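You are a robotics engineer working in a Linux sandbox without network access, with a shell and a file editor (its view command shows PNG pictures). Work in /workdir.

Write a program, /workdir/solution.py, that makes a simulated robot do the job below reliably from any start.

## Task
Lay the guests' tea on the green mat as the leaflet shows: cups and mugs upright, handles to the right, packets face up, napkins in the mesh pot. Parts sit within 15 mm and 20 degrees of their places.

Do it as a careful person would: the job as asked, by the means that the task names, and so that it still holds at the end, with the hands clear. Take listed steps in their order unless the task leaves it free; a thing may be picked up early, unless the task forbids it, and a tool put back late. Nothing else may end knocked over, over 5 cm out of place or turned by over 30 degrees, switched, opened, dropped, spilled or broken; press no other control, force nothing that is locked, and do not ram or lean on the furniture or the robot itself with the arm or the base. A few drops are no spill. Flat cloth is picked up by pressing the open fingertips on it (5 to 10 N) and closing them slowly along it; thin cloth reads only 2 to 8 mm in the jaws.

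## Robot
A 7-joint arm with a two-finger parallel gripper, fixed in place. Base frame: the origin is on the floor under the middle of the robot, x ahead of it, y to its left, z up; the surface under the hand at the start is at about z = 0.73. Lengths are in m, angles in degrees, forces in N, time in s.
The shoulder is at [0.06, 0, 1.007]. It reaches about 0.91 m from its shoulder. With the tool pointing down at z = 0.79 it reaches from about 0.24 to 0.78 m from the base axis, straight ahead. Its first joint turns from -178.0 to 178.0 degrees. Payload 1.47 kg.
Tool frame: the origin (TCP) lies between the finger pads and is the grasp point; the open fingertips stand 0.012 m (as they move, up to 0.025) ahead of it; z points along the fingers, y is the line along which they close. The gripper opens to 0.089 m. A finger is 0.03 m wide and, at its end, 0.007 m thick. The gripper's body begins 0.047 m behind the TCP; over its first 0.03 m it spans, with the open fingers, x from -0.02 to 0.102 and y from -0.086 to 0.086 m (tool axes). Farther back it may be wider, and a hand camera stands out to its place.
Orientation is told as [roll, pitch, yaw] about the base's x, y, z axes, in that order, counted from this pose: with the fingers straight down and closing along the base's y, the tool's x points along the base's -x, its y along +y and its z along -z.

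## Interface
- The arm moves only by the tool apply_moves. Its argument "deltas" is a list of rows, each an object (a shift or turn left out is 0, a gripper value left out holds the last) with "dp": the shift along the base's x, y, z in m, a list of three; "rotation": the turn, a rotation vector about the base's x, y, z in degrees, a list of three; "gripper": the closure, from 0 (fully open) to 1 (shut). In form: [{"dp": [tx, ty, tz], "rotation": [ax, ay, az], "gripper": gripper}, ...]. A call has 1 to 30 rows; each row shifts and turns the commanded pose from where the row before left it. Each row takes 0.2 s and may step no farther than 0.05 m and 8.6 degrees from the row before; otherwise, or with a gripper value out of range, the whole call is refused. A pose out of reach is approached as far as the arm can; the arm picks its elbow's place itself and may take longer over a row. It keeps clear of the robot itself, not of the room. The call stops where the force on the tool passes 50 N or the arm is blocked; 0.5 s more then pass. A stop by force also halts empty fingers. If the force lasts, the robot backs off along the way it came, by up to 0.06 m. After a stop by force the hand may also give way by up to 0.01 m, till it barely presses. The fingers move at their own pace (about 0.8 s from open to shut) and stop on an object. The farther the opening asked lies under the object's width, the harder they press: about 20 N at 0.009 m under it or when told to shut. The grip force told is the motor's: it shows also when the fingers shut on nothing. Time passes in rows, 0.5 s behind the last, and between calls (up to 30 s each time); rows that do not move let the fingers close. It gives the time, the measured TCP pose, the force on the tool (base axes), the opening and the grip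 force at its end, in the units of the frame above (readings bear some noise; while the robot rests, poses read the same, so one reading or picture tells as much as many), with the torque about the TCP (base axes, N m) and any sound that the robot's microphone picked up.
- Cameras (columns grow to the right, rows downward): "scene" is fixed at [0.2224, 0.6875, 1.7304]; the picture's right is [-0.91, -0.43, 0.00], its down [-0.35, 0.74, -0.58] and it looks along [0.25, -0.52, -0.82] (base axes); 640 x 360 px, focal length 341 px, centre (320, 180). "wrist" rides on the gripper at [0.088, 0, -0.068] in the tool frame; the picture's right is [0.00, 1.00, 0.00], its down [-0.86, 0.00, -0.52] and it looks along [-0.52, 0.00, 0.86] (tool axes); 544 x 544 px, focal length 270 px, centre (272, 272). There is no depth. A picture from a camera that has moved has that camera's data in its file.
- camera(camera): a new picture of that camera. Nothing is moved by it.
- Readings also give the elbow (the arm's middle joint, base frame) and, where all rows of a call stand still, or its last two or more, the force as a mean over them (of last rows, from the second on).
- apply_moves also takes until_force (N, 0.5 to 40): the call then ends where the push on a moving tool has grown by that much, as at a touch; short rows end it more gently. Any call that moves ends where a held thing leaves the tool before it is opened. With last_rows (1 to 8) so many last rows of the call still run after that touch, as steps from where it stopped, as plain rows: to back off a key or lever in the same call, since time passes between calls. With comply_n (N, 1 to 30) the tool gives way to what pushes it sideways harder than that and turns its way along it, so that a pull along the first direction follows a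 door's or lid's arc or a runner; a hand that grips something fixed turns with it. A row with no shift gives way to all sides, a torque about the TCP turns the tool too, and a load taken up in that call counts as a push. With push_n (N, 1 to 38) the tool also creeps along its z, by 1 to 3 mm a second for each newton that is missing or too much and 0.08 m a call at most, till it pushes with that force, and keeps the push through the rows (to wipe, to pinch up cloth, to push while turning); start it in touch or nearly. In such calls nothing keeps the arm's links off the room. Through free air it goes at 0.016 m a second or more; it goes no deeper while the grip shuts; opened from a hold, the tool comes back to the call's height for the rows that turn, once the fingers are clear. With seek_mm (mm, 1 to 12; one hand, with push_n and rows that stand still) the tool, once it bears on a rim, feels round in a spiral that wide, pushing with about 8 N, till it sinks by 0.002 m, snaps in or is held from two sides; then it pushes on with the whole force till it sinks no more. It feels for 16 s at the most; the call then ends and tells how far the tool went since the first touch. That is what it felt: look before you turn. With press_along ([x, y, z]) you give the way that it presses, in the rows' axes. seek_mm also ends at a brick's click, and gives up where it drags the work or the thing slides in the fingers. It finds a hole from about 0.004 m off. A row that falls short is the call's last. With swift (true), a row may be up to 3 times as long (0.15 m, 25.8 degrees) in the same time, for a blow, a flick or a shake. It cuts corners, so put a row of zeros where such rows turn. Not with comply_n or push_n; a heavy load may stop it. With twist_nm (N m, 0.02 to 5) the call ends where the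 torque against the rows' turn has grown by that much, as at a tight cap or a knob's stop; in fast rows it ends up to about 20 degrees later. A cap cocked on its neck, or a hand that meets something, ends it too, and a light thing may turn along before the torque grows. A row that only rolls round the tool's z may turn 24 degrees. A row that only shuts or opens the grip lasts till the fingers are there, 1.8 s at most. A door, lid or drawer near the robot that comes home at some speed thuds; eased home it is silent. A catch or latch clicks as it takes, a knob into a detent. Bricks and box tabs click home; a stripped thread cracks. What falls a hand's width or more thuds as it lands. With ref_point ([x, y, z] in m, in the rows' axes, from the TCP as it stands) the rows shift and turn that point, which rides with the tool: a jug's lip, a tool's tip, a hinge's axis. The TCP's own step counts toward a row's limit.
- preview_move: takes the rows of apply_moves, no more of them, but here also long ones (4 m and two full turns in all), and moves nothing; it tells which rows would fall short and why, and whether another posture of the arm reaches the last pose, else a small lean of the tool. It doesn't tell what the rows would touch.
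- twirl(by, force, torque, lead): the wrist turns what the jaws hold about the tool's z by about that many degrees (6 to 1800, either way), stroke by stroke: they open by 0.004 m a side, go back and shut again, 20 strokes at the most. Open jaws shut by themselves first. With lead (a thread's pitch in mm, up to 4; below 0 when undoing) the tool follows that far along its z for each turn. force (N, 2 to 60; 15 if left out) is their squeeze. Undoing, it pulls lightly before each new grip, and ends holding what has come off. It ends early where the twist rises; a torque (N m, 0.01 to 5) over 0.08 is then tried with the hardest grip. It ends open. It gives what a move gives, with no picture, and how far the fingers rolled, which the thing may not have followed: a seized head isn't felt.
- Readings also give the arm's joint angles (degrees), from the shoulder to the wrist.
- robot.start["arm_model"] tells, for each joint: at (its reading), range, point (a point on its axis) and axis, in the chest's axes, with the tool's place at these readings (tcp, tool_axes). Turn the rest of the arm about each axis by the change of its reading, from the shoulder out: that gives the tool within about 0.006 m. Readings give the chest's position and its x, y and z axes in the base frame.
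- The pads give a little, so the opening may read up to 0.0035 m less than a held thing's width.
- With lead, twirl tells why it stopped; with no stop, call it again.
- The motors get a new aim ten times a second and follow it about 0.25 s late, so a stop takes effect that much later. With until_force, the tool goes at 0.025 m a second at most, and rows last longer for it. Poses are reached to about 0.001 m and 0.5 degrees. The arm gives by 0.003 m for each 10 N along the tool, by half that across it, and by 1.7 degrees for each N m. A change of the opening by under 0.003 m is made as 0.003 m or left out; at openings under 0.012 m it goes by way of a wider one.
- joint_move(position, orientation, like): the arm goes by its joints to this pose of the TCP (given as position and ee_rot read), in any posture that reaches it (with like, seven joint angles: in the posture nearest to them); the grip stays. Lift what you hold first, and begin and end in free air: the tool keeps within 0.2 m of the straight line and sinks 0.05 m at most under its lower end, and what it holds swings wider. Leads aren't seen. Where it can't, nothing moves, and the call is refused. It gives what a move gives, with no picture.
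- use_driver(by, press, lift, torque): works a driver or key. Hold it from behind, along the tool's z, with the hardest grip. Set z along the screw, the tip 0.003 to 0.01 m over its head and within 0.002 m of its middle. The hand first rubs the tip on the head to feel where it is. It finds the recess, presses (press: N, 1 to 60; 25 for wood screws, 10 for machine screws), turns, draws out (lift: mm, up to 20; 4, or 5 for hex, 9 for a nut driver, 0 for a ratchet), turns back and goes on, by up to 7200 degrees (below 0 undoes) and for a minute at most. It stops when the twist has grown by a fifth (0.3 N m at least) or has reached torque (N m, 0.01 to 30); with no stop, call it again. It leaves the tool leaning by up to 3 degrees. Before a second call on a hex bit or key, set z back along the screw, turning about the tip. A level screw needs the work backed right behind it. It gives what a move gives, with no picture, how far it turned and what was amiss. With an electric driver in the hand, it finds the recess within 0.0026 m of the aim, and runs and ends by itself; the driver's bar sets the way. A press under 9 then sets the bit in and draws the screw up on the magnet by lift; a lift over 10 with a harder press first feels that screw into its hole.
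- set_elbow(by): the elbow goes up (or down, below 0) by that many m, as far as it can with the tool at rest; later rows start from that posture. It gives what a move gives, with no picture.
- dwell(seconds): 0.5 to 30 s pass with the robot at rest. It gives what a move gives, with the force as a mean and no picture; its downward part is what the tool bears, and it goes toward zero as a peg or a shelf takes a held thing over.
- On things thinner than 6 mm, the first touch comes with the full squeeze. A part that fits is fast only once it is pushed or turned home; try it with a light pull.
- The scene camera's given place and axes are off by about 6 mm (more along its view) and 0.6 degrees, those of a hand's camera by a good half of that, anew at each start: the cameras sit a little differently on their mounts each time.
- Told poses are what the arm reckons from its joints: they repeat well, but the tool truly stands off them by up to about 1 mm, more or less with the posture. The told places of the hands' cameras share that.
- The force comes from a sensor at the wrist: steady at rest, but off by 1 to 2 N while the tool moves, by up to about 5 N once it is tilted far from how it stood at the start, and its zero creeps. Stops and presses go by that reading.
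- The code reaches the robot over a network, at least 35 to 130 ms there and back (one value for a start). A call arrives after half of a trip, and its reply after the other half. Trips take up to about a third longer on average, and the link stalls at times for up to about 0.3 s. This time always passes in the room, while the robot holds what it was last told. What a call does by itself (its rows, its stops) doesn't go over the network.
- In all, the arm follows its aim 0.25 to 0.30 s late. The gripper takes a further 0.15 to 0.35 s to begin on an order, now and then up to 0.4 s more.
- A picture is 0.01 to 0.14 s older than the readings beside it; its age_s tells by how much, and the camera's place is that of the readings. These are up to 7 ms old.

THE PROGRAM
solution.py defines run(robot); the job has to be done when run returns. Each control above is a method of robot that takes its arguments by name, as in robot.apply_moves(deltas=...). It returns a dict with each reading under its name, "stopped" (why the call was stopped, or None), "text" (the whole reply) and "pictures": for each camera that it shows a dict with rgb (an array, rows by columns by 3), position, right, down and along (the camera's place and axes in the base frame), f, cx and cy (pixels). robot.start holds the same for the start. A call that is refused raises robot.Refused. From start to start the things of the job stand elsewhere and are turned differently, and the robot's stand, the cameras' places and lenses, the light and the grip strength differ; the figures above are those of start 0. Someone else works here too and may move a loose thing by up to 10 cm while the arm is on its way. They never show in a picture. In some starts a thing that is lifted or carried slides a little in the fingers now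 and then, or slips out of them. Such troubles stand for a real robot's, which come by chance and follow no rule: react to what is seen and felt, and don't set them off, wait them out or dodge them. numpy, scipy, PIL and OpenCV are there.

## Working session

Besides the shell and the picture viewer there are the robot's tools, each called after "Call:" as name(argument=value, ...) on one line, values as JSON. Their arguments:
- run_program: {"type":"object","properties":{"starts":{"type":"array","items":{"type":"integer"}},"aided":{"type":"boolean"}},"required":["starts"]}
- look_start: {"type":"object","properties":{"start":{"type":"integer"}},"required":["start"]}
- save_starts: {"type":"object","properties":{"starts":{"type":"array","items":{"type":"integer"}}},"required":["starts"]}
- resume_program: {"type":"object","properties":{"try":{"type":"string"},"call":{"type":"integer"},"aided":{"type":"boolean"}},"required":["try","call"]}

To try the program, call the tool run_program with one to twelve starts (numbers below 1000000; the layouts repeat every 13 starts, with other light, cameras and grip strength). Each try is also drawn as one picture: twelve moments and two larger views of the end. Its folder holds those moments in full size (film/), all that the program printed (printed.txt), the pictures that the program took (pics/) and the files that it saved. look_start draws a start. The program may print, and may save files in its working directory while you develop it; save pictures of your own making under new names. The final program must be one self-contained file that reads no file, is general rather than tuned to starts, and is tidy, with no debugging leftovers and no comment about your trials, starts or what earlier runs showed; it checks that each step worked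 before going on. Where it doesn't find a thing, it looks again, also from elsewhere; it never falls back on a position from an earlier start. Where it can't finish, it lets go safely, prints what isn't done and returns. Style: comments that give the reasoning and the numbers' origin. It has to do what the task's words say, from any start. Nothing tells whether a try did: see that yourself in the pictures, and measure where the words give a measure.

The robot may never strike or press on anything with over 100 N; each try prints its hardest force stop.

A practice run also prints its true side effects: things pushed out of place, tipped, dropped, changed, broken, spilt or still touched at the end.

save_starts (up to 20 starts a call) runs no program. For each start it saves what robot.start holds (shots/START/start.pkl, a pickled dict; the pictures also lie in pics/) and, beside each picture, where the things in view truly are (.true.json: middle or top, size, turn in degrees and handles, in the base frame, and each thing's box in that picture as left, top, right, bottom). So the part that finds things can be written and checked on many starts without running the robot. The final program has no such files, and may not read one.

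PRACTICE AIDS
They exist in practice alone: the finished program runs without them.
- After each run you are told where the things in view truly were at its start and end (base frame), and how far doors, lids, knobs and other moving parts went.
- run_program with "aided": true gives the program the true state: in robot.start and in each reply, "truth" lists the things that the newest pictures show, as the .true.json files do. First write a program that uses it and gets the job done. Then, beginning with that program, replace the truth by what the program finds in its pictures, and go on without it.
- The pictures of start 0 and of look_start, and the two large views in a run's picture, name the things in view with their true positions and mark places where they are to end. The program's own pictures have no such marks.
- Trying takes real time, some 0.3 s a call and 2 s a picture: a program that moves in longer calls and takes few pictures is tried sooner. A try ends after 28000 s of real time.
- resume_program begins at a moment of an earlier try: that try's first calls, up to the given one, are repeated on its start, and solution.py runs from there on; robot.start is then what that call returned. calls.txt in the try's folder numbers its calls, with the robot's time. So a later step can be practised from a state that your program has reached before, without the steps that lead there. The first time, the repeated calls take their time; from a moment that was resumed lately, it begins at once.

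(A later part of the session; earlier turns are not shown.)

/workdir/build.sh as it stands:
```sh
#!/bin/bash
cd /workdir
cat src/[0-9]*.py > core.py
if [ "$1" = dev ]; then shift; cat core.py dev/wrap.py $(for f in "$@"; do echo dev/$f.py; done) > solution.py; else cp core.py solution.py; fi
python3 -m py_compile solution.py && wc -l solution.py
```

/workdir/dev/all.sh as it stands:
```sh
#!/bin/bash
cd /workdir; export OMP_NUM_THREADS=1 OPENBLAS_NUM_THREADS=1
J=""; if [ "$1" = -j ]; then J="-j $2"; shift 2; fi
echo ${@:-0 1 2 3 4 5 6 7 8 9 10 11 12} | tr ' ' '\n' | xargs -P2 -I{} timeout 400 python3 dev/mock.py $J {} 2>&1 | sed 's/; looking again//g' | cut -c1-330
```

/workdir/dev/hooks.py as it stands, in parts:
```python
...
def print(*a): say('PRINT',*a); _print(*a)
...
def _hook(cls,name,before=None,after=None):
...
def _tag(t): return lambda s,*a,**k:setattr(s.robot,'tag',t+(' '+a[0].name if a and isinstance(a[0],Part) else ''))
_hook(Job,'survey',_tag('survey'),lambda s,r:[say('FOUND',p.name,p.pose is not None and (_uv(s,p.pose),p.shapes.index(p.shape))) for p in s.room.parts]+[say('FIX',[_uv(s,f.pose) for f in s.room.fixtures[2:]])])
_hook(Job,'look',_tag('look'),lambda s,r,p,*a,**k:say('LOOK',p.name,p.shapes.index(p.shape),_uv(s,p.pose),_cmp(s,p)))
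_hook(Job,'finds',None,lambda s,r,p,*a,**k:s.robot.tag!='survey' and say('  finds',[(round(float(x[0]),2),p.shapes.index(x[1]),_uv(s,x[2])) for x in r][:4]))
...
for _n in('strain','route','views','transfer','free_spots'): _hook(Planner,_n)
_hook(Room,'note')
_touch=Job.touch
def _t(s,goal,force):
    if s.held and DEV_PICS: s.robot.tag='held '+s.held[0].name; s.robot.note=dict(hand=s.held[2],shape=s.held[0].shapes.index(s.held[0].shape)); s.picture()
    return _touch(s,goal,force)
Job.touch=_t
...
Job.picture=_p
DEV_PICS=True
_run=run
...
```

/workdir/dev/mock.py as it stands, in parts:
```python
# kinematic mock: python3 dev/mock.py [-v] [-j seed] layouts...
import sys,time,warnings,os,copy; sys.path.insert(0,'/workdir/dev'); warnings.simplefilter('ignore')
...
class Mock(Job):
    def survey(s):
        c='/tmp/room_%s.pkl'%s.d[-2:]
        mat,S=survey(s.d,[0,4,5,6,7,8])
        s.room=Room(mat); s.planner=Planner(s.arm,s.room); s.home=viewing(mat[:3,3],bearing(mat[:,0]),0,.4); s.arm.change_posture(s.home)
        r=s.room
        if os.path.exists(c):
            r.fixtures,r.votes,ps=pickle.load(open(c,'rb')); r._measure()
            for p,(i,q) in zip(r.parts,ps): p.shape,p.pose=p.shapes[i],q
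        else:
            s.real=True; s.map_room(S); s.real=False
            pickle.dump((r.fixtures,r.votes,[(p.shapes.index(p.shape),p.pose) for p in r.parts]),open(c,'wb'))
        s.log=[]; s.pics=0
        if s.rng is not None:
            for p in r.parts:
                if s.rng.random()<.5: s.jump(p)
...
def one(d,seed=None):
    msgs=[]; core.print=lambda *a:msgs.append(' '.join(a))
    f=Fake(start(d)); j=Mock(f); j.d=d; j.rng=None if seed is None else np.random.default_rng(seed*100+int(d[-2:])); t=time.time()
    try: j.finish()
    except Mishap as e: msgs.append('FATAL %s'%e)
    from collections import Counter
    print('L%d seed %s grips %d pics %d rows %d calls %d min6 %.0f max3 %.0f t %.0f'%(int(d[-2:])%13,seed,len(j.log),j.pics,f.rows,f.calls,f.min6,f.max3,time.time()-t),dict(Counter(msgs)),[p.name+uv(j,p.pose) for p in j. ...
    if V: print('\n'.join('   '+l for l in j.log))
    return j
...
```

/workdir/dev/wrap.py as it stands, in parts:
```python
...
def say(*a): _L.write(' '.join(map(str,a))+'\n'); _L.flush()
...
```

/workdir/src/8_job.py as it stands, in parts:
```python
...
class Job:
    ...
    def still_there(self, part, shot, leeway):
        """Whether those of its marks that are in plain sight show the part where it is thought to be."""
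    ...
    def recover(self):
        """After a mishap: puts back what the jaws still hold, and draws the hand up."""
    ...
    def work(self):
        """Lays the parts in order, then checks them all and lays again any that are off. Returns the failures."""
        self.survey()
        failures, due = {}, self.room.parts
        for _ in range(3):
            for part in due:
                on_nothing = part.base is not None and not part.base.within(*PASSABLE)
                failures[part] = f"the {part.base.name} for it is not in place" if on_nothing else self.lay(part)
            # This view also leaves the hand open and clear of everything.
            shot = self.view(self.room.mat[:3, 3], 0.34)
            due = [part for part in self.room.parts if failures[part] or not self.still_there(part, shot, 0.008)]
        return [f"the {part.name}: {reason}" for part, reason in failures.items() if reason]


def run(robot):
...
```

```bash
cd /workdir && python3 - <<'E'
p='src/8_job.py'; s=open(p).read()
s=s.replace('''not self.still_there(part, shot, 0.008)]
''','''not self.still_there(part, shot, 0.008)]
            if not due:
                break
''')
open(p,'w').write(s)
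p='dev/mock.py'; s=open(p).read()
s=s.replace("p.shape,p.pose=p.shapes[i],q","p.shape,p.pose,p.lost=p.shapes[i],q,False").replace("    try: j.finish()\n","    try: msgs+=j.work()\n")
s=s.replace("    real=False\n","    real=False\n    def recover(s): core.print('mishap',str(sys.exc_info()[1])); Job.recover(s)\n")
open(p,'w').write(s)
p='dev/hooks.py'; s=open(p).read()
s=s.replace("_hook(Room,'note')","_hook(Room,'note')\n_hook(Job,'recover',lambda s:print('mishap',s.robot.tag,'|',str(__import__('sys').exc_info()[1])[:60]))\n_hook(Job,'still_there',None,lambda s,r,p,*a:r or say('NOT THERE',p.name))\n_hook(Job,'draw_near',None,lambda s,r,p:say('DRAW',p.name,r))\n_hook(Job,'view',lambda s,pt,d,p=None,*a:p is None and setattr(s.robot,'tag','final'))")
s=s.replace("_hook(Job,'look',_tag('look'),","_hook(Job,'hunt',_tag('hunt'),lambda s,r,p:setattr(s.robot,'tag','look '+p.name))\n_hook(Job,'look',_tag('look'),").replace("DEV_PICS=True","DEV_PICS=False")
open(p,'w').write(s)
E
./build.sh; rm /tmp/room_*.pkl; cat dev/t4.py; time dev/all.sh
```

```text
1735 solution.py
# survey assignment against truth
import sys; sys.path.insert(0,'/workdir/dev')
from mock import *
from t3 import SH,shape_of
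for d in SURVEYS[int(sys.argv[1])::2]:
    if os.path.exists('/tmp/room_%s.pkl'%d[-2:]): os.remove('/tmp/room_%s.pkl'%d[-2:])
    j=Mock(Fake(start(d))); j.d=d; j.rng=None; t0=time.time(); j.survey(); T=truths(d); o=[]
    for p in j.room.parts:
        c=[(apart(truth_pose(t),p.pose),shape_of(t)) for t in T if SH.get(t['name']) is p.shapes] if p.pose is not None else [(9,0)]
        if min(c)[0]>.005 or min(c)[1]!=p.shapes.index(p.shape): o.append((p.name,round(min(c)[0],3)))
    print(int(d[-2:])%13,o,'%.0fs'%(time.time()-t0),flush=True)
Traceback (most recent call last):
  File "/workdir/dev/mock.py", line 90, in <module>
    if not a or str(int(d[-2:])%13) in a: one(d,seed)
                                          ~~~^^^^^^^^
  File "/workdir/dev/mock.py", line 80, in one
    try: msgs+=j.work()
               ~~~~~~^^
  File "/workdir/core.py", line 1720, in work
    failures[part] = f"the {part.base.name} for it is not in place" if on_nothing else self.lay(part)
                                                                                       ~~~~~~~~^^^^^^
  File "/workdir/core.py", line 1702, in lay
    if not (self.advance(part) or self.draw_near(part) or self.make_room(part)):
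            ~~~~~~~~~~~~^^^^^^
  File "/workdir/core.py", line 1688, in advance
    return self.move(part, grips, stations @ turned @ quarter, costs) or self.move(part, shape.grips, stations, costs)
           ~~~~~~~~~^^^^^^^^^^^^^^^^^^^^^^^^^^^^^^^^^^^^^^^^^^^^^^^^^
  File "/workdir/core.py", line 1614, in move
    self.tip_again(part)
    ~~~~~~~~~~~~~~^^^^^^
  File "/workdir/core.py", line 1623, in tip_again
    self.seize(part, grips, grips.hands[0])
    ~~~~~~~~~~^^^^^^^^^^^^^^^^^^^^^^^^^^^^^
  File "/workdir/dev/mock.py", line 73, in seize
    s.log.append('%s%d %s lean%.0f'%(part.name[:6],part.shapes.index(part.shape),uv(s,part.pose),np.degrees(np.arccos(-hand[2,2])))+(' q%s'%q.round().astype(int).tolist() if V else ''))
                                                   ~~~~~~~~~~~~~~~~~^^^^^^^^^^^^
ValueError: <core.Shape object at 0x7f6f37d0ef30> is not in list
Traceback (most recent call last):
  File "/workdir/dev/mock.py", line 90, in <module>
    if not a or str(int(d[-2:])%13) in a: one(d,seed)
                                          ~~~^^^^^^^^
  File "/workdir/dev/mock.py", line 80, in one
    try: msgs+=j.work()
               ~~~~~~^^
  File "/workdir/core.py", line 1720, in work
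    failures[part] = f"the {part.base.name} for it is not in place" if on_nothing else self.lay(part)
                                                                                       ~~~~~~~~^^^^^^
  File "/workdir/core.py", line 1702, in lay
    if not (self.advance(part) or self.draw_near(part) or self.make_room(part)):
            ~~~~~~~~~~~~^^^^^^
  File "/workdir/core.py", line 1688, in advance
    return self.move(part, grips, stations @ turned @ quarter, costs) or self.move(part, shape.grips, stations, costs)
           ~~~~~~~~~^^^^^^^^^^^^^^^^^^^^^^^^^^^^^^^^^^^^^^^^^^^^^^^^^
  File "/workdir/core.py", line 1614, in move
    self.tip_again(part)
    ~~~~~~~~~~~~~~^^^^^^
  File "/workdir/core.py", line 1623, in tip_again
    self.seize(part, grips, grips.hands[0])
    ~~~~~~~~~~^^^^^^^^^^^^^^^^^^^^^^^^^^^^^
  File "/workdir/dev/mock.py", line 73, in seize
    s.log.append('%s%d %s lean%.0f'%(part.name[:6],part.shapes.index(part.shape),uv(s,part.pose),np.degrees(np.arccos(-hand[2,2])))+(' q%s'%q.round().astype(int).tolist() if V else ''))
                                                   ~~~~~~~~~~~~~~~~~^^^^^^^^^^^^
ValueError: <core.Shape object at 0x7fa039836f30> is not in list
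Traceback (most recent call last):
  File "/workdir/dev/mock.py", line 90, in <module>
    if not a or str(int(d[-2:])%13) in a: one(d,seed)
                                          ~~~^^^^^^^^
  File "/workdir/dev/mock.py", line 80, in one
    try: msgs+=j.work()
               ~~~~~~^^
  File "/workdir/core.py", line 1720, in work
    failures[part] = f"the {part.base.name} for it is not in place" if on_nothing else self.lay(part)
                                                                                       ~~~~~~~~^^^^^^
  File "/workdir/core.py", line 1702, in lay
    if not (self.advance(part) or self.draw_near(part) or self.make_room(part)):
            ~~~~~~~~~~~~^^^^^^
  File "/workdir/core.py", line 1688, in advance
    return self.move(part, grips, stations @ turned @ quarter, costs) or self.move(part, shape.grips, stations, costs)
           ~~~~~~~~~^^^^^^^^^^^^^^^^^^^^^^^^^^^^^^^^^^^^^^^^^^^^^^^^^
  File "/workdir/core.py", line 1614, in move
    self.tip_again(part)
    ~~~~~~~~~~~~~~^^^^^^
  File "/workdir/core.py", line 1623, in tip_again
    self.seize(part, grips, grips.hands[0])
    ~~~~~~~~~~^^^^^^^^^^^^^^^^^^^^^^^^^^^^^
  File "/workdir/dev/mock.py", line 73, in seize
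    s.log.append('%s%d %s lean%.0f'%(part.name[:6],part.shapes.index(part.shape),uv(s,part.pose),np.degrees(np.arccos(-hand[2,2])))+(' q%s'%q.round().astype(int).tolist() if V else ''))
                                                   ~~~~~~~~~~~~~~~~~^^^^^^^^^^^^
ValueError: <core.Shape object at 0x7f699602ef30> is not in list
Traceback (most recent call last):
  File "/workdir/dev/mock.py", line 90, in <module>
    if not a or str(int(d[-2:])%13) in a: one(d,seed)
                                          ~~~^^^^^^^^
  File "/workdir/dev/mock.py", line 80, in one
    try: msgs+=j.work()
               ~~~~~~^^
  File "/workdir/core.py", line 1720, in work
    failures[part] = f"the {part.base.name} for it is not in place" if on_nothing else self.lay(part)
                                                                                       ~~~~~~~~^^^^^^
  File "/workdir/core.py", line 1702, in lay
    if not (self.advance(part) or self.draw_near(part) or self.make_room(part)):
            ~~~~~~~~~~~~^^^^^^
  File "/workdir/core.py", line 1688, in advance
    return self.move(part, grips, stations @ turned @ quarter, costs) or self.move(part, shape.grips, stations, costs)
           ~~~~~~~~~^^^^^^^^^^^^^^^^^^^^^^^^^^^^^^^^^^^^^^^^^^^^^^^^^
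  File "/workdir/core.py", line 1614, in move
    self.tip_again(part)
    ~~~~~~~~~~~~~~^^^^^^
  File "/workdir/core.py", line 1623, in tip_again
    self.seize(part, grips, grips.hands[0])
    ~~~~~~~~~~^^^^^^^^^^^^^^^^^^^^^^^^^^^^^
  File "/workdir/dev/mock.py", line 73, in seize
    s.log.append('%s%d %s lean%.0f'%(part.name[:6],part.shapes.index(part.shape),uv(s,part.pose),np.degrees(np.arccos(-hand[2,2])))+(' q%s'%q.round().astype(int).tolist() if V else ''))
                                                   ~~~~~~~~~~~~~~~~~^^^^^^^^^^^^
ValueError: <core.Shape object at 0x7fae2202af30> is not in list
Traceback (most recent call last):
  File "/workdir/dev/mock.py", line 90, in <module>
    if not a or str(int(d[-2:])%13) in a: one(d,seed)
                                          ~~~^^^^^^^^
  File "/workdir/dev/mock.py", line 80, in one
    try: msgs+=j.work()
               ~~~~~~^^
  File "/workdir/core.py", line 1720, in work
    failures[part] = f"the {part.base.name} for it is not in place" if on_nothing else self.lay(part)
                                                                                       ~~~~~~~~^^^^^^
  File "/workdir/core.py", line 1702, in lay
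    if not (self.advance(part) or self.draw_near(part) or self.make_room(part)):
            ~~~~~~~~~~~~^^^^^^
  File "/workdir/core.py", line 1688, in advance
    return self.move(part, grips, stations @ turned @ quarter, costs) or self.move(part, shape.grips, stations, costs)
           ~~~~~~~~~^^^^^^^^^^^^^^^^^^^^^^^^^^^^^^^^^^^^^^^^^^^^^^^^^
  File "/workdir/core.py", line 1614, in move
    self.tip_again(part)
    ~~~~~~~~~~~~~~^^^^^^
  File "/workdir/core.py", line 1623, in tip_again
    self.seize(part, grips, grips.hands[0])
    ~~~~~~~~~~^^^^^^^^^^^^^^^^^^^^^^^^^^^^^
  File "/workdir/dev/mock.py", line 73, in seize
    s.log.append('%s%d %s lean%.0f'%(part.name[:6],part.shapes.index(part.shape),uv(s,part.pose),np.degrees(np.arccos(-hand[2,2])))+(' q%s'%q.round().astype(int).tolist() if V else ''))
                                                   ~~~~~~~~~~~~~~~~~^^^^^^^^^^^^
ValueError: <core.Shape object at 0x7fade83eef30> is not in list
Traceback (most recent call last):
  File "/workdir/dev/mock.py", line 90, in <module>
    if not a or str(int(d[-2:])%13) in a: one(d,seed)
                                          ~~~^^^^^^^^
  File "/workdir/dev/mock.py", line 80, in one
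    try: msgs+=j.work()
               ~~~~~~^^
  File "/workdir/core.py", line 1720, in work
    failures[part] = f"the {part.base.name} for it is not in place" if on_nothing else self.lay(part)
                                                                                       ~~~~~~~~^^^^^^
  File "/workdir/core.py", line 1702, in lay
    if not (self.advance(part) or self.draw_near(part) or self.make_room(part)):
            ~~~~~~~~~~~~^^^^^^
  File "/workdir/core.py", line 1688, in advance
    return self.move(part, grips, stations @ turned @ quarter, costs) or self.move(part, shape.grips, stations, costs)
           ~~~~~~~~~^^^^^^^^^^^^^^^^^^^^^^^^^^^^^^^^^^^^^^^^^^^^^^^^^
  File "/workdir/core.py", line 1614, in move
    self.tip_again(part)
    ~~~~~~~~~~~~~~^^^^^^
  File "/workdir/core.py", line 1623, in tip_again
    self.seize(part, grips, grips.hands[0])
    ~~~~~~~~~~^^^^^^^^^^^^^^^^^^^^^^^^^^^^^
  File "/workdir/dev/mock.py", line 73, in seize
    s.log.append('%s%d %s lean%.0f'%(part.name[:6],part.shapes.index(part.shape),uv(s,part.pose),np.degrees(np.arccos(-hand[2,2])))+(' q%s'%q.round().astype(int).tolist() if V else ''))
                                                   ~~~~~~~~~~~~~~~~~^^^^^^^^^^^^
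ValueError: <core.Shape object at 0x7f309682af30> is not in list
Traceback (most recent call last):
  File "/workdir/dev/mock.py", line 90, in <module>
    if not a or str(int(d[-2:])%13) in a: one(d,seed)
                                          ~~~^^^^^^^^
  File "/workdir/dev/mock.py", line 80, in one
    try: msgs+=j.work()
               ~~~~~~^^
  File "/workdir/core.py", line 1720, in work
    failures[part] = f"the {part.base.name} for it is not in place" if on_nothing else self.lay(part)
                                                                                       ~~~~~~~~^^^^^^
  File "/workdir/core.py", line 1702, in lay
    if not (self.advance(part) or self.draw_near(part) or self.make_room(part)):
            ~~~~~~~~~~~~^^^^^^
  File "/workdir/core.py", line 1688, in advance
    return self.move(part, grips, stations @ turned @ quarter, costs) or self.move(part, shape.grips, stations, costs)
           ~~~~~~~~~^^^^^^^^^^^^^^^^^^^^^^^^^^^^^^^^^^^^^^^^^^^^^^^^^
  File "/workdir/core.py", line 1614, in move
    self.tip_again(part)
    ~~~~~~~~~~~~~~^^^^^^
  File "/workdir/core.py", line 1623, in tip_again
    self.seize(part, grips, grips.hands[0])
    ~~~~~~~~~~^^^^^^^^^^^^^^^^^^^^^^^^^^^^^
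  File "/workdir/dev/mock.py", line 73, in seize
    s.log.append('%s%d %s lean%.0f'%(part.name[:6],part.shapes.index(part.shape),uv(s,part.pose),np.degrees(np.arccos(-hand[2,2])))+(' q%s'%q.round().astype(int).tolist() if V else ''))
                                                   ~~~~~~~~~~~~~~~~~^^^^^^^^^^^^
ValueError: <core.Shape object at 0x7f40da50ef30> is not in list
Traceback (most recent call last):
  File "/workdir/dev/mock.py", line 90, in <module>
    if not a or str(int(d[-2:])%13) in a: one(d,seed)
                                          ~~~^^^^^^^^
  File "/workdir/dev/mock.py", line 80, in one
    try: msgs+=j.work()
               ~~~~~~^^
  File "/workdir/core.py", line 1720, in work
    failures[part] = f"the {part.base.name} for it is not in place" if on_nothing else self.lay(part)
                                                                                       ~~~~~~~~^^^^^^
  File "/workdir/core.py", line 1702, in lay
    if not (self.advance(part) or self.draw_near(part) or self.make_room(part)):
            ~~~~~~~~~~~~^^^^^^
  File "/workdir/core.py", line 1688, in advance
    return self.move(part, grips, stations @ turned @ quarter, costs) or self.move(part, shape.grips, stations, costs)
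           ~~~~~~~~~^^^^^^^^^^^^^^^^^^^^^^^^^^^^^^^^^^^^^^^^^^^^^^^^^
  File "/workdir/core.py", line 1614, in move
    self.tip_again(part)
    ~~~~~~~~~~~~~~^^^^^^
  File "/workdir/core.py", line 1623, in tip_again
    self.seize(part, grips, grips.hands[0])
    ~~~~~~~~~~^^^^^^^^^^^^^^^^^^^^^^^^^^^^^
  File "/workdir/dev/mock.py", line 73, in seize
    s.log.append('%s%d %s lean%.0f'%(part.name[:6],part.shapes.index(part.shape),uv(s,part.pose),np.degrees(np.arccos(-hand[2,2])))+(' q%s'%q.round().astype(int).tolist() if V else ''))
                                                   ~~~~~~~~~~~~~~~~~^^^^^^^^^^^^
ValueError: <core.Shape object at 0x7f51964eef30> is not in list
Traceback (most recent call last):
  File "/workdir/dev/mock.py", line 90, in <module>
    if not a or str(int(d[-2:])%13) in a: one(d,seed)
                                          ~~~^^^^^^^^
  File "/workdir/dev/mock.py", line 80, in one
    try: msgs+=j.work()
               ~~~~~~^^
  File "/workdir/core.py", line 1720, in work
    failures[part] = f"the {part.base.name} for it is not in place" if on_nothing else self.lay(part)
                                                                                       ~~~~~~~~^^^^^^
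  File "/workdir/core.py", line 1702, in lay
    if not (self.advance(part) or self.draw_near(part) or self.make_room(part)):
            ~~~~~~~~~~~~^^^^^^
  File "/workdir/core.py", line 1688, in advance
    return self.move(part, grips, stations @ turned @ quarter, costs) or self.move(part, shape.grips, stations, costs)
           ~~~~~~~~~^^^^^^^^^^^^^^^^^^^^^^^^^^^^^^^^^^^^^^^^^^^^^^^^^
  File "/workdir/core.py", line 1614, in move
    self.tip_again(part)
    ~~~~~~~~~~~~~~^^^^^^
  File "/workdir/core.py", line 1623, in tip_again
    self.seize(part, grips, grips.hands[0])
    ~~~~~~~~~~^^^^^^^^^^^^^^^^^^^^^^^^^^^^^
  File "/workdir/dev/mock.py", line 73, in seize
    s.log.append('%s%d %s lean%.0f'%(part.name[:6],part.shapes.index(part.shape),uv(s,part.pose),np.degrees(np.arccos(-hand[2,2])))+(' q%s'%q.round().astype(int).tolist() if V else ''))
                                                   ~~~~~~~~~~~~~~~~~^^^^^^^^^^^^
ValueError: <core.Shape object at 0x7f8f3d96ef30> is not in list
Traceback (most recent call last):
  File "/workdir/dev/mock.py", line 90, in <module>
    if not a or str(int(d[-2:])%13) in a: one(d,seed)
                                          ~~~^^^^^^^^
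  File "/workdir/dev/mock.py", line 80, in one
    try: msgs+=j.work()
               ~~~~~~^^
  File "/workdir/core.py", line 1720, in work
    failures[part] = f"the {part.base.name} for it is not in place" if on_nothing else self.lay(part)
                                                                                       ~~~~~~~~^^^^^^
  File "/workdir/core.py", line 1702, in lay
    if not (self.advance(part) or self.draw_near(part) or self.make_room(part)):
            ~~~~~~~~~~~~^^^^^^
  File "/workdir/core.py", line 1688, in advance
    return self.move(part, grips, stations @ turned @ quarter, costs) or self.move(part, shape.grips, stations, costs)
           ~~~~~~~~~^^^^^^^^^^^^^^^^^^^^^^^^^^^^^^^^^^^^^^^^^^^^^^^^^
  File "/workdir/core.py", line 1614, in move
    self.tip_again(part)
    ~~~~~~~~~~~~~~^^^^^^
  File "/workdir/core.py", line 1623, in tip_again
    self.seize(part, grips, grips.hands[0])
    ~~~~~~~~~~^^^^^^^^^^^^^^^^^^^^^^^^^^^^^
  File "/workdir/dev/mock.py", line 73, in seize
    s.log.append('%s%d %s lean%.0f'%(part.name[:6],part.shapes.index(part.shape),uv(s,part.pose),np.degrees(np.arccos(-hand[2,2])))+(' q%s'%q.round().astype(int).tolist() if V else ''))
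                                                   ~~~~~~~~~~~~~~~~~^^^^^^^^^^^^
ValueError: <core.Shape object at 0x7fdd7670af30> is not in list
Traceback (most recent call last):
  File "/workdir/dev/mock.py", line 90, in <module>
    if not a or str(int(d[-2:])%13) in a: one(d,seed)
                                          ~~~^^^^^^^^
  File "/workdir/dev/mock.py", line 80, in one
    try: msgs+=j.work()
               ~~~~~~^^
  File "/workdir/core.py", line 1720, in work
    failures[part] = f"the {part.base.name} for it is not in place" if on_nothing else self.lay(part)
                                                                                       ~~~~~~~~^^^^^^
  File "/workdir/core.py", line 1702, in lay
    if not (self.advance(part) or self.draw_near(part) or self.make_room(part)):
            ~~~~~~~~~~~~^^^^^^
  File "/workdir/core.py", line 1688, in advance
    return self.move(part, grips, stations @ turned @ quarter, costs) or self.move(part, shape.grips, stations, costs)
           ~~~~~~~~~^^^^^^^^^^^^^^^^^^^^^^^^^^^^^^^^^^^^^^^^^^^^^^^^^
  File "/workdir/core.py", line 1614, in move
    self.tip_again(part)
    ~~~~~~~~~~~~~~^^^^^^
  File "/workdir/core.py", line 1623, in tip_again
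    self.seize(part, grips, grips.hands[0])
    ~~~~~~~~~~^^^^^^^^^^^^^^^^^^^^^^^^^^^^^
  File "/workdir/dev/mock.py", line 73, in seize
    s.log.append('%s%d %s lean%.0f'%(part.name[:6],part.shapes.index(part.shape),uv(s,part.pose),np.degrees(np.arccos(-hand[2,2])))+(' q%s'%q.round().astype(int).tolist() if V else ''))
                                                   ~~~~~~~~~~~~~~~~~^^^^^^^^^^^^
ValueError: <core.Shape object at 0x7f6c4f5f2f30> is not in list
Traceback (most recent call last):
  File "/workdir/dev/mock.py", line 90, in <module>
    if not a or str(int(d[-2:])%13) in a: one(d,seed)
                                          ~~~^^^^^^^^
  File "/workdir/dev/mock.py", line 80, in one
    try: msgs+=j.work()
               ~~~~~~^^
  File "/workdir/core.py", line 1720, in work
    failures[part] = f"the {part.base.name} for it is not in place" if on_nothing else self.lay(part)
                                                                                       ~~~~~~~~^^^^^^
  File "/workdir/core.py", line 1702, in lay
    if not (self.advance(part) or self.draw_near(part) or self.make_room(part)):
            ~~~~~~~~~~~~^^^^^^
  File "/workdir/core.py", line 1688, in advance
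    return self.move(part, grips, stations @ turned @ quarter, costs) or self.move(part, shape.grips, stations, costs)
           ~~~~~~~~~^^^^^^^^^^^^^^^^^^^^^^^^^^^^^^^^^^^^^^^^^^^^^^^^^
  File "/workdir/core.py", line 1614, in move
    self.tip_again(part)
    ~~~~~~~~~~~~~~^^^^^^
  File "/workdir/core.py", line 1623, in tip_again
    self.seize(part, grips, grips.hands[0])
    ~~~~~~~~~~^^^^^^^^^^^^^^^^^^^^^^^^^^^^^
  File "/workdir/dev/mock.py", line 73, in seize
    s.log.append('%s%d %s lean%.0f'%(part.name[:6],part.shapes.index(part.shape),uv(s,part.pose),np.degrees(np.arccos(-hand[2,2])))+(' q%s'%q.round().astype(int).tolist() if V else ''))
                                                   ~~~~~~~~~~~~~~~~~^^^^^^^^^^^^
ValueError: <core.Shape object at 0x7f8b8430af30> is not in list
Traceback (most recent call last):
  File "/workdir/dev/mock.py", line 90, in <module>
    if not a or str(int(d[-2:])%13) in a: one(d,seed)
                                          ~~~^^^^^^^^
  File "/workdir/dev/mock.py", line 80, in one
    try: msgs+=j.work()
               ~~~~~~^^
  File "/workdir/core.py", line 1720, in work
    failures[part] = f"the {part.base.name} for it is not in place" if on_nothing else self.lay(part)
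                                                                                       ~~~~~~~~^^^^^^
  File "/workdir/core.py", line 1702, in lay
    if not (self.advance(part) or self.draw_near(part) or self.make_room(part)):
            ~~~~~~~~~~~~^^^^^^
  File "/workdir/core.py", line 1688, in advance
    return self.move(part, grips, stations @ turned @ quarter, costs) or self.move(part, shape.grips, stations, costs)
           ~~~~~~~~~^^^^^^^^^^^^^^^^^^^^^^^^^^^^^^^^^^^^^^^^^^^^^^^^^
  File "/workdir/core.py", line 1614, in move
    self.tip_again(part)
    ~~~~~~~~~~~~~~^^^^^^
  File "/workdir/core.py", line 1623, in tip_again
    self.seize(part, grips, grips.hands[0])
    ~~~~~~~~~~^^^^^^^^^^^^^^^^^^^^^^^^^^^^^
  File "/workdir/dev/mock.py", line 73, in seize
    s.log.append('%s%d %s lean%.0f'%(part.name[:6],part.shapes.index(part.shape),uv(s,part.pose),np.degrees(np.arccos(-hand[2,2])))+(' q%s'%q.round().astype(int).tolist() if V else ''))
                                                   ~~~~~~~~~~~~~~~~~^^^^^^^^^^^^
ValueError: <core.Shape object at 0x7fc6e121ef30> is not in list
real	3m13.282s
user	5m40.882s
sys	0m16.604s
```

```bash
cd /workdir && ls && cat build.sh && cat dev/all.sh && wc -l src/*.py && cat dev/mock.py
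```

```text
__pycache__
build.sh
core.py
dev
mont.py
pics
runs
shots
solution.py
src
start0
view
#!/bin/bash
cd /workdir
cat src/[0-9]*.py > core.py
if [ "$1" = dev ]; then shift; cat core.py dev/wrap.py $(for f in "$@"; do echo dev/$f.py; done) > solution.py; else cp core.py solution.py; fi
python3 -m py_compile solution.py && wc -l solution.py
#!/bin/bash
cd /workdir; export OMP_NUM_THREADS=1 OPENBLAS_NUM_THREADS=1
J=""; if [ "$1" = -j ]; then J="-j $2"; shift 2; fi
echo ${@:-0 1 2 3 4 5 6 7 8 9 10 11 12} | tr ' ' '\n' | xargs -P2 -I{} timeout 400 python3 dev/mock.py $J {} 2>&1 | sed 's/; looking again//g' | cut -c1-330
  150 src/1_geometry.py
  204 src/2_arm.py
  130 src/3_pictures.py
  134 src/4_finding.py
  326 src/5_things.py
  116 src/6_room.py
  255 src/7_planning.py
  420 src/8_job.py
 1735 total
# kinematic mock: python3 dev/mock.py [-v] [-j seed] layouts...
import sys,time,warnings,os,copy; sys.path.insert(0,'/workdir/dev'); warnings.simplefilter('ignore')
from data import *
import core
class Fake:
    Refused=RuntimeError
    def __init__(s,st):
        s.start=st; s.K=Kinematics(st); s.q=np.array(st['joint angles'],float); s.aim=pose_of(st); s.w=OPEN; s.obj=0; s.rows=s.calls=0; s.min6=99; s.max3=0
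    def rep(s):
        s.calls+=1; p=s.K.forward(s.q[None])[0][0]
        return {'position':p[:3,3].tolist(),'ee_rot':Rotation.from_matrix((p@inverse(TOLD_ZERO))[:3,:3]).as_euler('xyz',degrees=True).tolist(),'joint angles':s.q.tolist(),'grip_width':s.w,'grasp_force':0,'stopped':None}
    def step(s):
        for _ in range(4):
            t,p,a=s.K.forward(s.q[None]); t,p,a=t[0],p[0],a[0]
            e=np.r_[s.aim[:3,3]-t[:3,3],.25*Rotation.from_matrix(s.aim[:3,:3]@t[:3,:3].T).as_rotvec()]
            J=np.hstack([np.cross(a,t[:3,3]-p),.25*a]).T
            s.q=np.clip(s.q+np.clip(np.degrees(J.T@np.linalg.solve(J@J.T+1e-4*np.eye(6),e)),-10,10),s.K.low-6,s.K.high+6)
        s.min6=min(s.min6,s.q[5]); s.max3=max(s.max3,abs(s.q[2]))
    def apply_moves(s,deltas,until_force=None):
        assert 1<=len(deltas)<=30
        for r in deltas:
            s.rows+=1
            if 'gripper' in r: s.w=max(OPEN*(1-r['gripper']),s.obj); continue
            assert norm(np.array(r['dp']))<.05 and norm(np.array(r['rotation']))<8.6,r
            a=turn(r['rotation'],1.)@s.aim; a[:3,3]=s.aim[:3,3]+r['dp']; s.aim=a; s.step()
        return s.rep()
    def set_elbow(s,by): s.q=s.K.refine(s.aim[None],s.q[None],12)[0][0]; return s.rep()
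    def joint_move(s,position,orientation,like):
        s.aim=pose_of({'position':position,'ee_rot':orientation}); s.q=s.K.refine(s.aim[None],np.array([like]),12)[0][0]; return s.rep()
core.print=print
V='-v' in sys.argv
def uv(j,p): q=inverse(j.room.mat)@p; return '(%.2f %.2f %.0f)'%(*q[:2,3],bearing(q[:,0]) if abs(q[2,0])<.5 else bearing(-q[:,2]))
class Mock(Job):
    def survey(s):
        c='/tmp/room_%s.pkl'%s.d[-2:]
        mat,S=survey(s.d,[0,4,5,6,7,8])
        s.room=Room(mat); s.planner=Planner(s.arm,s.room); s.home=viewing(mat[:3,3],bearing(mat[:,0]),0,.4); s.arm.change_posture(s.home)
        r=s.room
        if os.path.exists(c):
            r.fixtures,r.votes,ps=pickle.load(open(c,'rb')); r._measure()
            for p,(i,q) in zip(r.parts,ps): p.shape,p.pose,p.lost=p.shapes[i],q,False
        else:
            s.real=True; s.map_room(S); s.real=False
            pickle.dump((r.fixtures,r.votes,[(p.shapes.index(p.shape),p.pose) for p in r.parts]),open(c,'wb'))
        s.log=[]; s.pics=0
        if s.rng is not None:
            for p in r.parts:
                if s.rng.random()<.5: s.jump(p)
    def jump(s,p):
        r=s.room
        for _ in range(50):
            a=s.rng.uniform(0,360); d=s.rng.uniform(.04,.1); q=shift(*(d*turn(Z,a)[:3,0]))@p.pose@turn(Z,s.rng.uniform(-25,25))
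            pts=apply(q,p.shape.balls[:,:3])
            if min(x.distance(pts).min() for x in r.solids(p))>.01 and r.lookup(r.top.astype(float),pts).min()>.9 and norm(q[:2,3])<.8 and (p.name in('cup','mug') or r.lookup(r.free,pts).min()>0): s.wipe(p); p.pose=q; return
    def wipe(s,p): pass
    def touch(s,goal,force):
        if not s.held and force<=2.5: goal=shift(z=.005 if force==2 else .008)@goal; Job.touch(s,goal,force); return True
        return Job.touch(s,goal,force)
    def draw_near(s,p):
        a=uv(s,p.pose); r=Job.draw_near(s,p)
        if r: s.log.append('DRAW %s %s -> %s %s'%(p.name,a,uv(s,p.pose),s.arm.joints.round())); core.print('draw')
        return r
    real=False
    def recover(s): core.print('mishap',str(sys.exc_info()[1])); Job.recover(s)
    def shoot(s): s.pics+=1
    def finds(s,part,shot,points):
        if s.real: return Job.finds(s,part,shot,points)
        return [(1,part.shape,part.pose)]
    def still_there(s,*a): return True
    def seize(s,part,grips,hand):
        s.robot.obj=grips.width; Job.seize(s,part,grips,hand); s.robot.obj=0; s.wipe(part)
        q=s.arm.joints
        s.log.append('%s%d %s lean%.0f'%(part.name[:6],part.shapes.index(part.shape),uv(s,part.pose),np.degrees(np.arccos(-hand[2,2])))+(' q%s'%q.round().astype(int).tolist() if V else ''))
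    def deliver(s,t):
        Job.deliver(s,t); s.log[-1]+=' -> '+uv(s,t)+(' q%s'%s.arm.joints.round().astype(int).tolist() if V else '')
_note=Room.note; Room.note=lambda s,shot: shot is None or _note(s,shot)
def one(d,seed=None):
    msgs=[]; core.print=lambda *a:msgs.append(' '.join(a))
    f=Fake(start(d)); j=Mock(f); j.d=d; j.rng=None if seed is None else np.random.default_rng(seed*100+int(d[-2:])); t=time.time()
    try: msgs+=j.work()
    except Mishap as e: msgs.append('FATAL %s'%e)
    from collections import Counter
    print('L%d seed %s grips %d pics %d rows %d calls %d min6 %.0f max3 %.0f t %.0f'%(int(d[-2:])%13,seed,len(j.log),j.pics,f.rows,f.calls,f.min6,f.max3,time.time()-t),dict(Counter(msgs)),[p.name+uv(j,p.pose) for p in j.room.parts if not p.within(*PASSABLE)],flush=True)
    if V: print('\n'.join('   '+l for l in j.log))
    return j
if __name__=='__main__':
    a=[x for x in sys.argv[1:] if x!='-v']; seed=None
    if a and a[0]=='-j': seed=int(a[1]); a=a[2:]
    for d in SURVEYS:
        if not a or str(int(d[-2:])%13) in a: one(d,seed)
```

```bash
cd /workdir && cat dev/wrap.py dev/hooks.py dev/l.sh
```

```text
# ======== dev wrapper
import pickle as _pk, time as _time, traceback as _tb
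_L=open('log.txt','w')
def say(*a): _L.write(' '.join(map(str,a))+'\n'); _L.flush()
class Rec:
    def __init__(s,robot): s._r=robot; s.start=robot.start; s.Refused=robot.Refused; s.n=0; s.calls=0; s.last=robot.start; s.truth=robot.start.get('truth'); s.tag=''; s.cal=s.note=None; _pk.dump(robot.start,open('start.pkl','wb'))
    def __getattr__(s,name):
        def f(**kw):
            s.calls+=1
            r=getattr(s._r,name)(**kw)
            if r.get('truth'): s.truth=r['truth']
            if name=='camera':
                P=dict(r['pictures'][kw['camera']]); P['rgb']=cv2.imencode('.png',P['rgb'])[1]
                _pk.dump(dict(P,reading={k:v for k,v in s.last.items() if k not in('pictures','text','truth')},truth=s.truth,call=s.calls,tag=s.tag,cal=s.cal,note=s.note),open('p%03d.pkl'%s.n,'wb')); say('  #%d pic %d %s'%(s.calls,s.n,s.tag)); s.n+=1
            elif 'position' in r:
                s.last=r; d=kw.get('deltas',[])
                say('  #%d %s n%d%s t%.0f p%s F%s w%.4f/%.0f q%s %s'%(s.calls,name[:5],len(d),' g' if d and 'gripper' in d[0] else ' u' if 'until_force' in kw else '',r['t'],r['position'],r['wrist_force'],r['grip_width'],r['grasp_force'],np.round(r['joint angles']).astype(int).tolist(),(r['stopped'] or '')[:110]),{k:v for k,v in r.items() if 'sound' in k or 'hear' in k} or '')
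            return r
        return f
_print=print
def print(*a): say('PRINT',*a); _print(*a)
_NAMES={'mug':'banded mug','cup':'banded cup','saucer':'banded saucer','spoon':'brass spoon','pot':'small mesh pot','napkins':'napkin bundle'}
def _true(job,part,near=None):
    n=_NAMES.get(part.name,part.name.replace(' packet',' snack packet')); near=part.pose[:3,3] if near is None else near
    c=[t for t in job.robot.truth or [] if t['name']==n]
    return min(c,key=lambda t:norm(np.array(t['centre'])[:2]-near[:2])) if c else None
def _cmp(job,part):
    t=_true(job,part)
    if t is None: return ''
    y=t['yaw']+(90 if 'packet' in part.name or 'napkin' in part.name else 0); c=np.array(t['centre'],float)
    if part.name in('cup','mug') and t['tilt']%180<20: c[:2]-=np.array([np.cos(np.radians(y)),np.sin(np.radians(y))])*(t['size'][0]-.058)/2
    k=360/part.shape.period
    return 'ERR %s dyaw %.0f tilt %s foot %.3f'%(np.round(1000*(part.pose[:2,3]-c[:2]),1),wrap(k*(bearing(part.pose[:,0])-y))/k if k<3 else 0,t['tilt'],t['foot_top_z'][0])
def _uv(job,p): q=inverse(job.room.mat)@p; return '(%.3f %.3f %.3f %.0f)'%(*q[:3,3],bearing(q[:,0]))
def _hook(cls,name,before=None,after=None):
    if not hasattr(cls,name): return
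    f=getattr(cls,name)
    def g(s,*a,**k):
        if before: before(s,*a,**k)
        t=_time.process_time(); r=f(s,*a,**k); _T[name]=_T.get(name,0)+_time.process_time()-t
        if after: after(s,r,*a,**k)
        return r
    setattr(cls,name,g)
_T={}
def _tag(t): return lambda s,*a,**k:setattr(s.robot,'tag',t+(' '+a[0].name if a and isinstance(a[0],Part) else ''))
_hook(Job,'survey',_tag('survey'),lambda s,r:[say('FOUND',p.name,p.pose is not None and (_uv(s,p.pose),p.shapes.index(p.shape))) for p in s.room.parts]+[say('FIX',[_uv(s,f.pose) for f in s.room.fixtures[2:]])])
_hook(Job,'hunt',_tag('hunt'),lambda s,r,p:setattr(s.robot,'tag','look '+p.name))
_hook(Job,'look',_tag('look'),lambda s,r,p,*a,**k:say('LOOK',p.name,p.shapes.index(p.shape),_uv(s,p.pose),_cmp(s,p)))
_hook(Job,'finds',None,lambda s,r,p,*a,**k:s.robot.tag!='survey' and say('  finds',[(round(float(x[0]),2),p.shapes.index(x[1]),_uv(s,x[2])) for x in r][:4]))
_hook(Job,'fetch',lambda s,p,g,h:(_tag('fetch')(s,p),say('FETCH',p.name,np.round(h[:3,3],3),'yaw %.0f lean %.0f'%(yaw_of(h),np.degrees(np.arccos(-h[2,2]))))))
_hook(Job,'deliver',lambda s,t,*a,**k:say('DELIVER',_uv(s,t)))
for _n in('strain','route','views','transfer','free_spots'): _hook(Planner,_n)
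_hook(Room,'note')
_hook(Job,'recover',lambda s:print('mishap',s.robot.tag,'|',str(__import__('sys').exc_info()[1])[:60]))
_hook(Job,'still_there',None,lambda s,r,p,*a:r or say('NOT THERE',p.name))
_hook(Job,'draw_near',None,lambda s,r,p:say('DRAW',p.name,r))
_hook(Job,'view',lambda s,pt,d,p=None,*a:p is None and setattr(s.robot,'tag','final'))
_touch=Job.touch
def _t(s,goal,force):
    if s.held and DEV_PICS: s.robot.tag='held '+s.held[0].name; s.robot.note=dict(hand=s.held[2],shape=s.held[0].shapes.index(s.held[0].shape)); s.picture()
    return _touch(s,goal,force)
Job.touch=_t
def _sz(s,p,g,h):
    if DEV_PICS: s.robot.tag='at '+p.name; s.robot.note=dict(hand=h,shape=p.shapes.index(p.shape)); s.picture()
_hook(Job,'seize',_sz)
_shoot=Job.picture
def _p(s): s.robot.cal=(s.room.mat if s.room else None,s.mounting,s.tint); return _shoot(s)
Job.picture=_p
DEV_PICS=False
_run=run
def run(robot):
    R=Rec(robot)
    try: _run(R)
    except Exception: say(_tb.format_exc()); _print(_tb.format_exc()[-600:])
    say('CPU',{k:round(v,1) for k,v in _T.items()},round(_time.process_time()))
#!/bin/bash
# l.sh [run-prefix] [pattern]: compact log
d=$(ls -d /workdir/runs/$1* | tail -1)
sed -E "s/np.float64//g; s/, /,/g" $d/log.txt | grep -E "${2:-.}" | cut -c1-${3:-190}
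```

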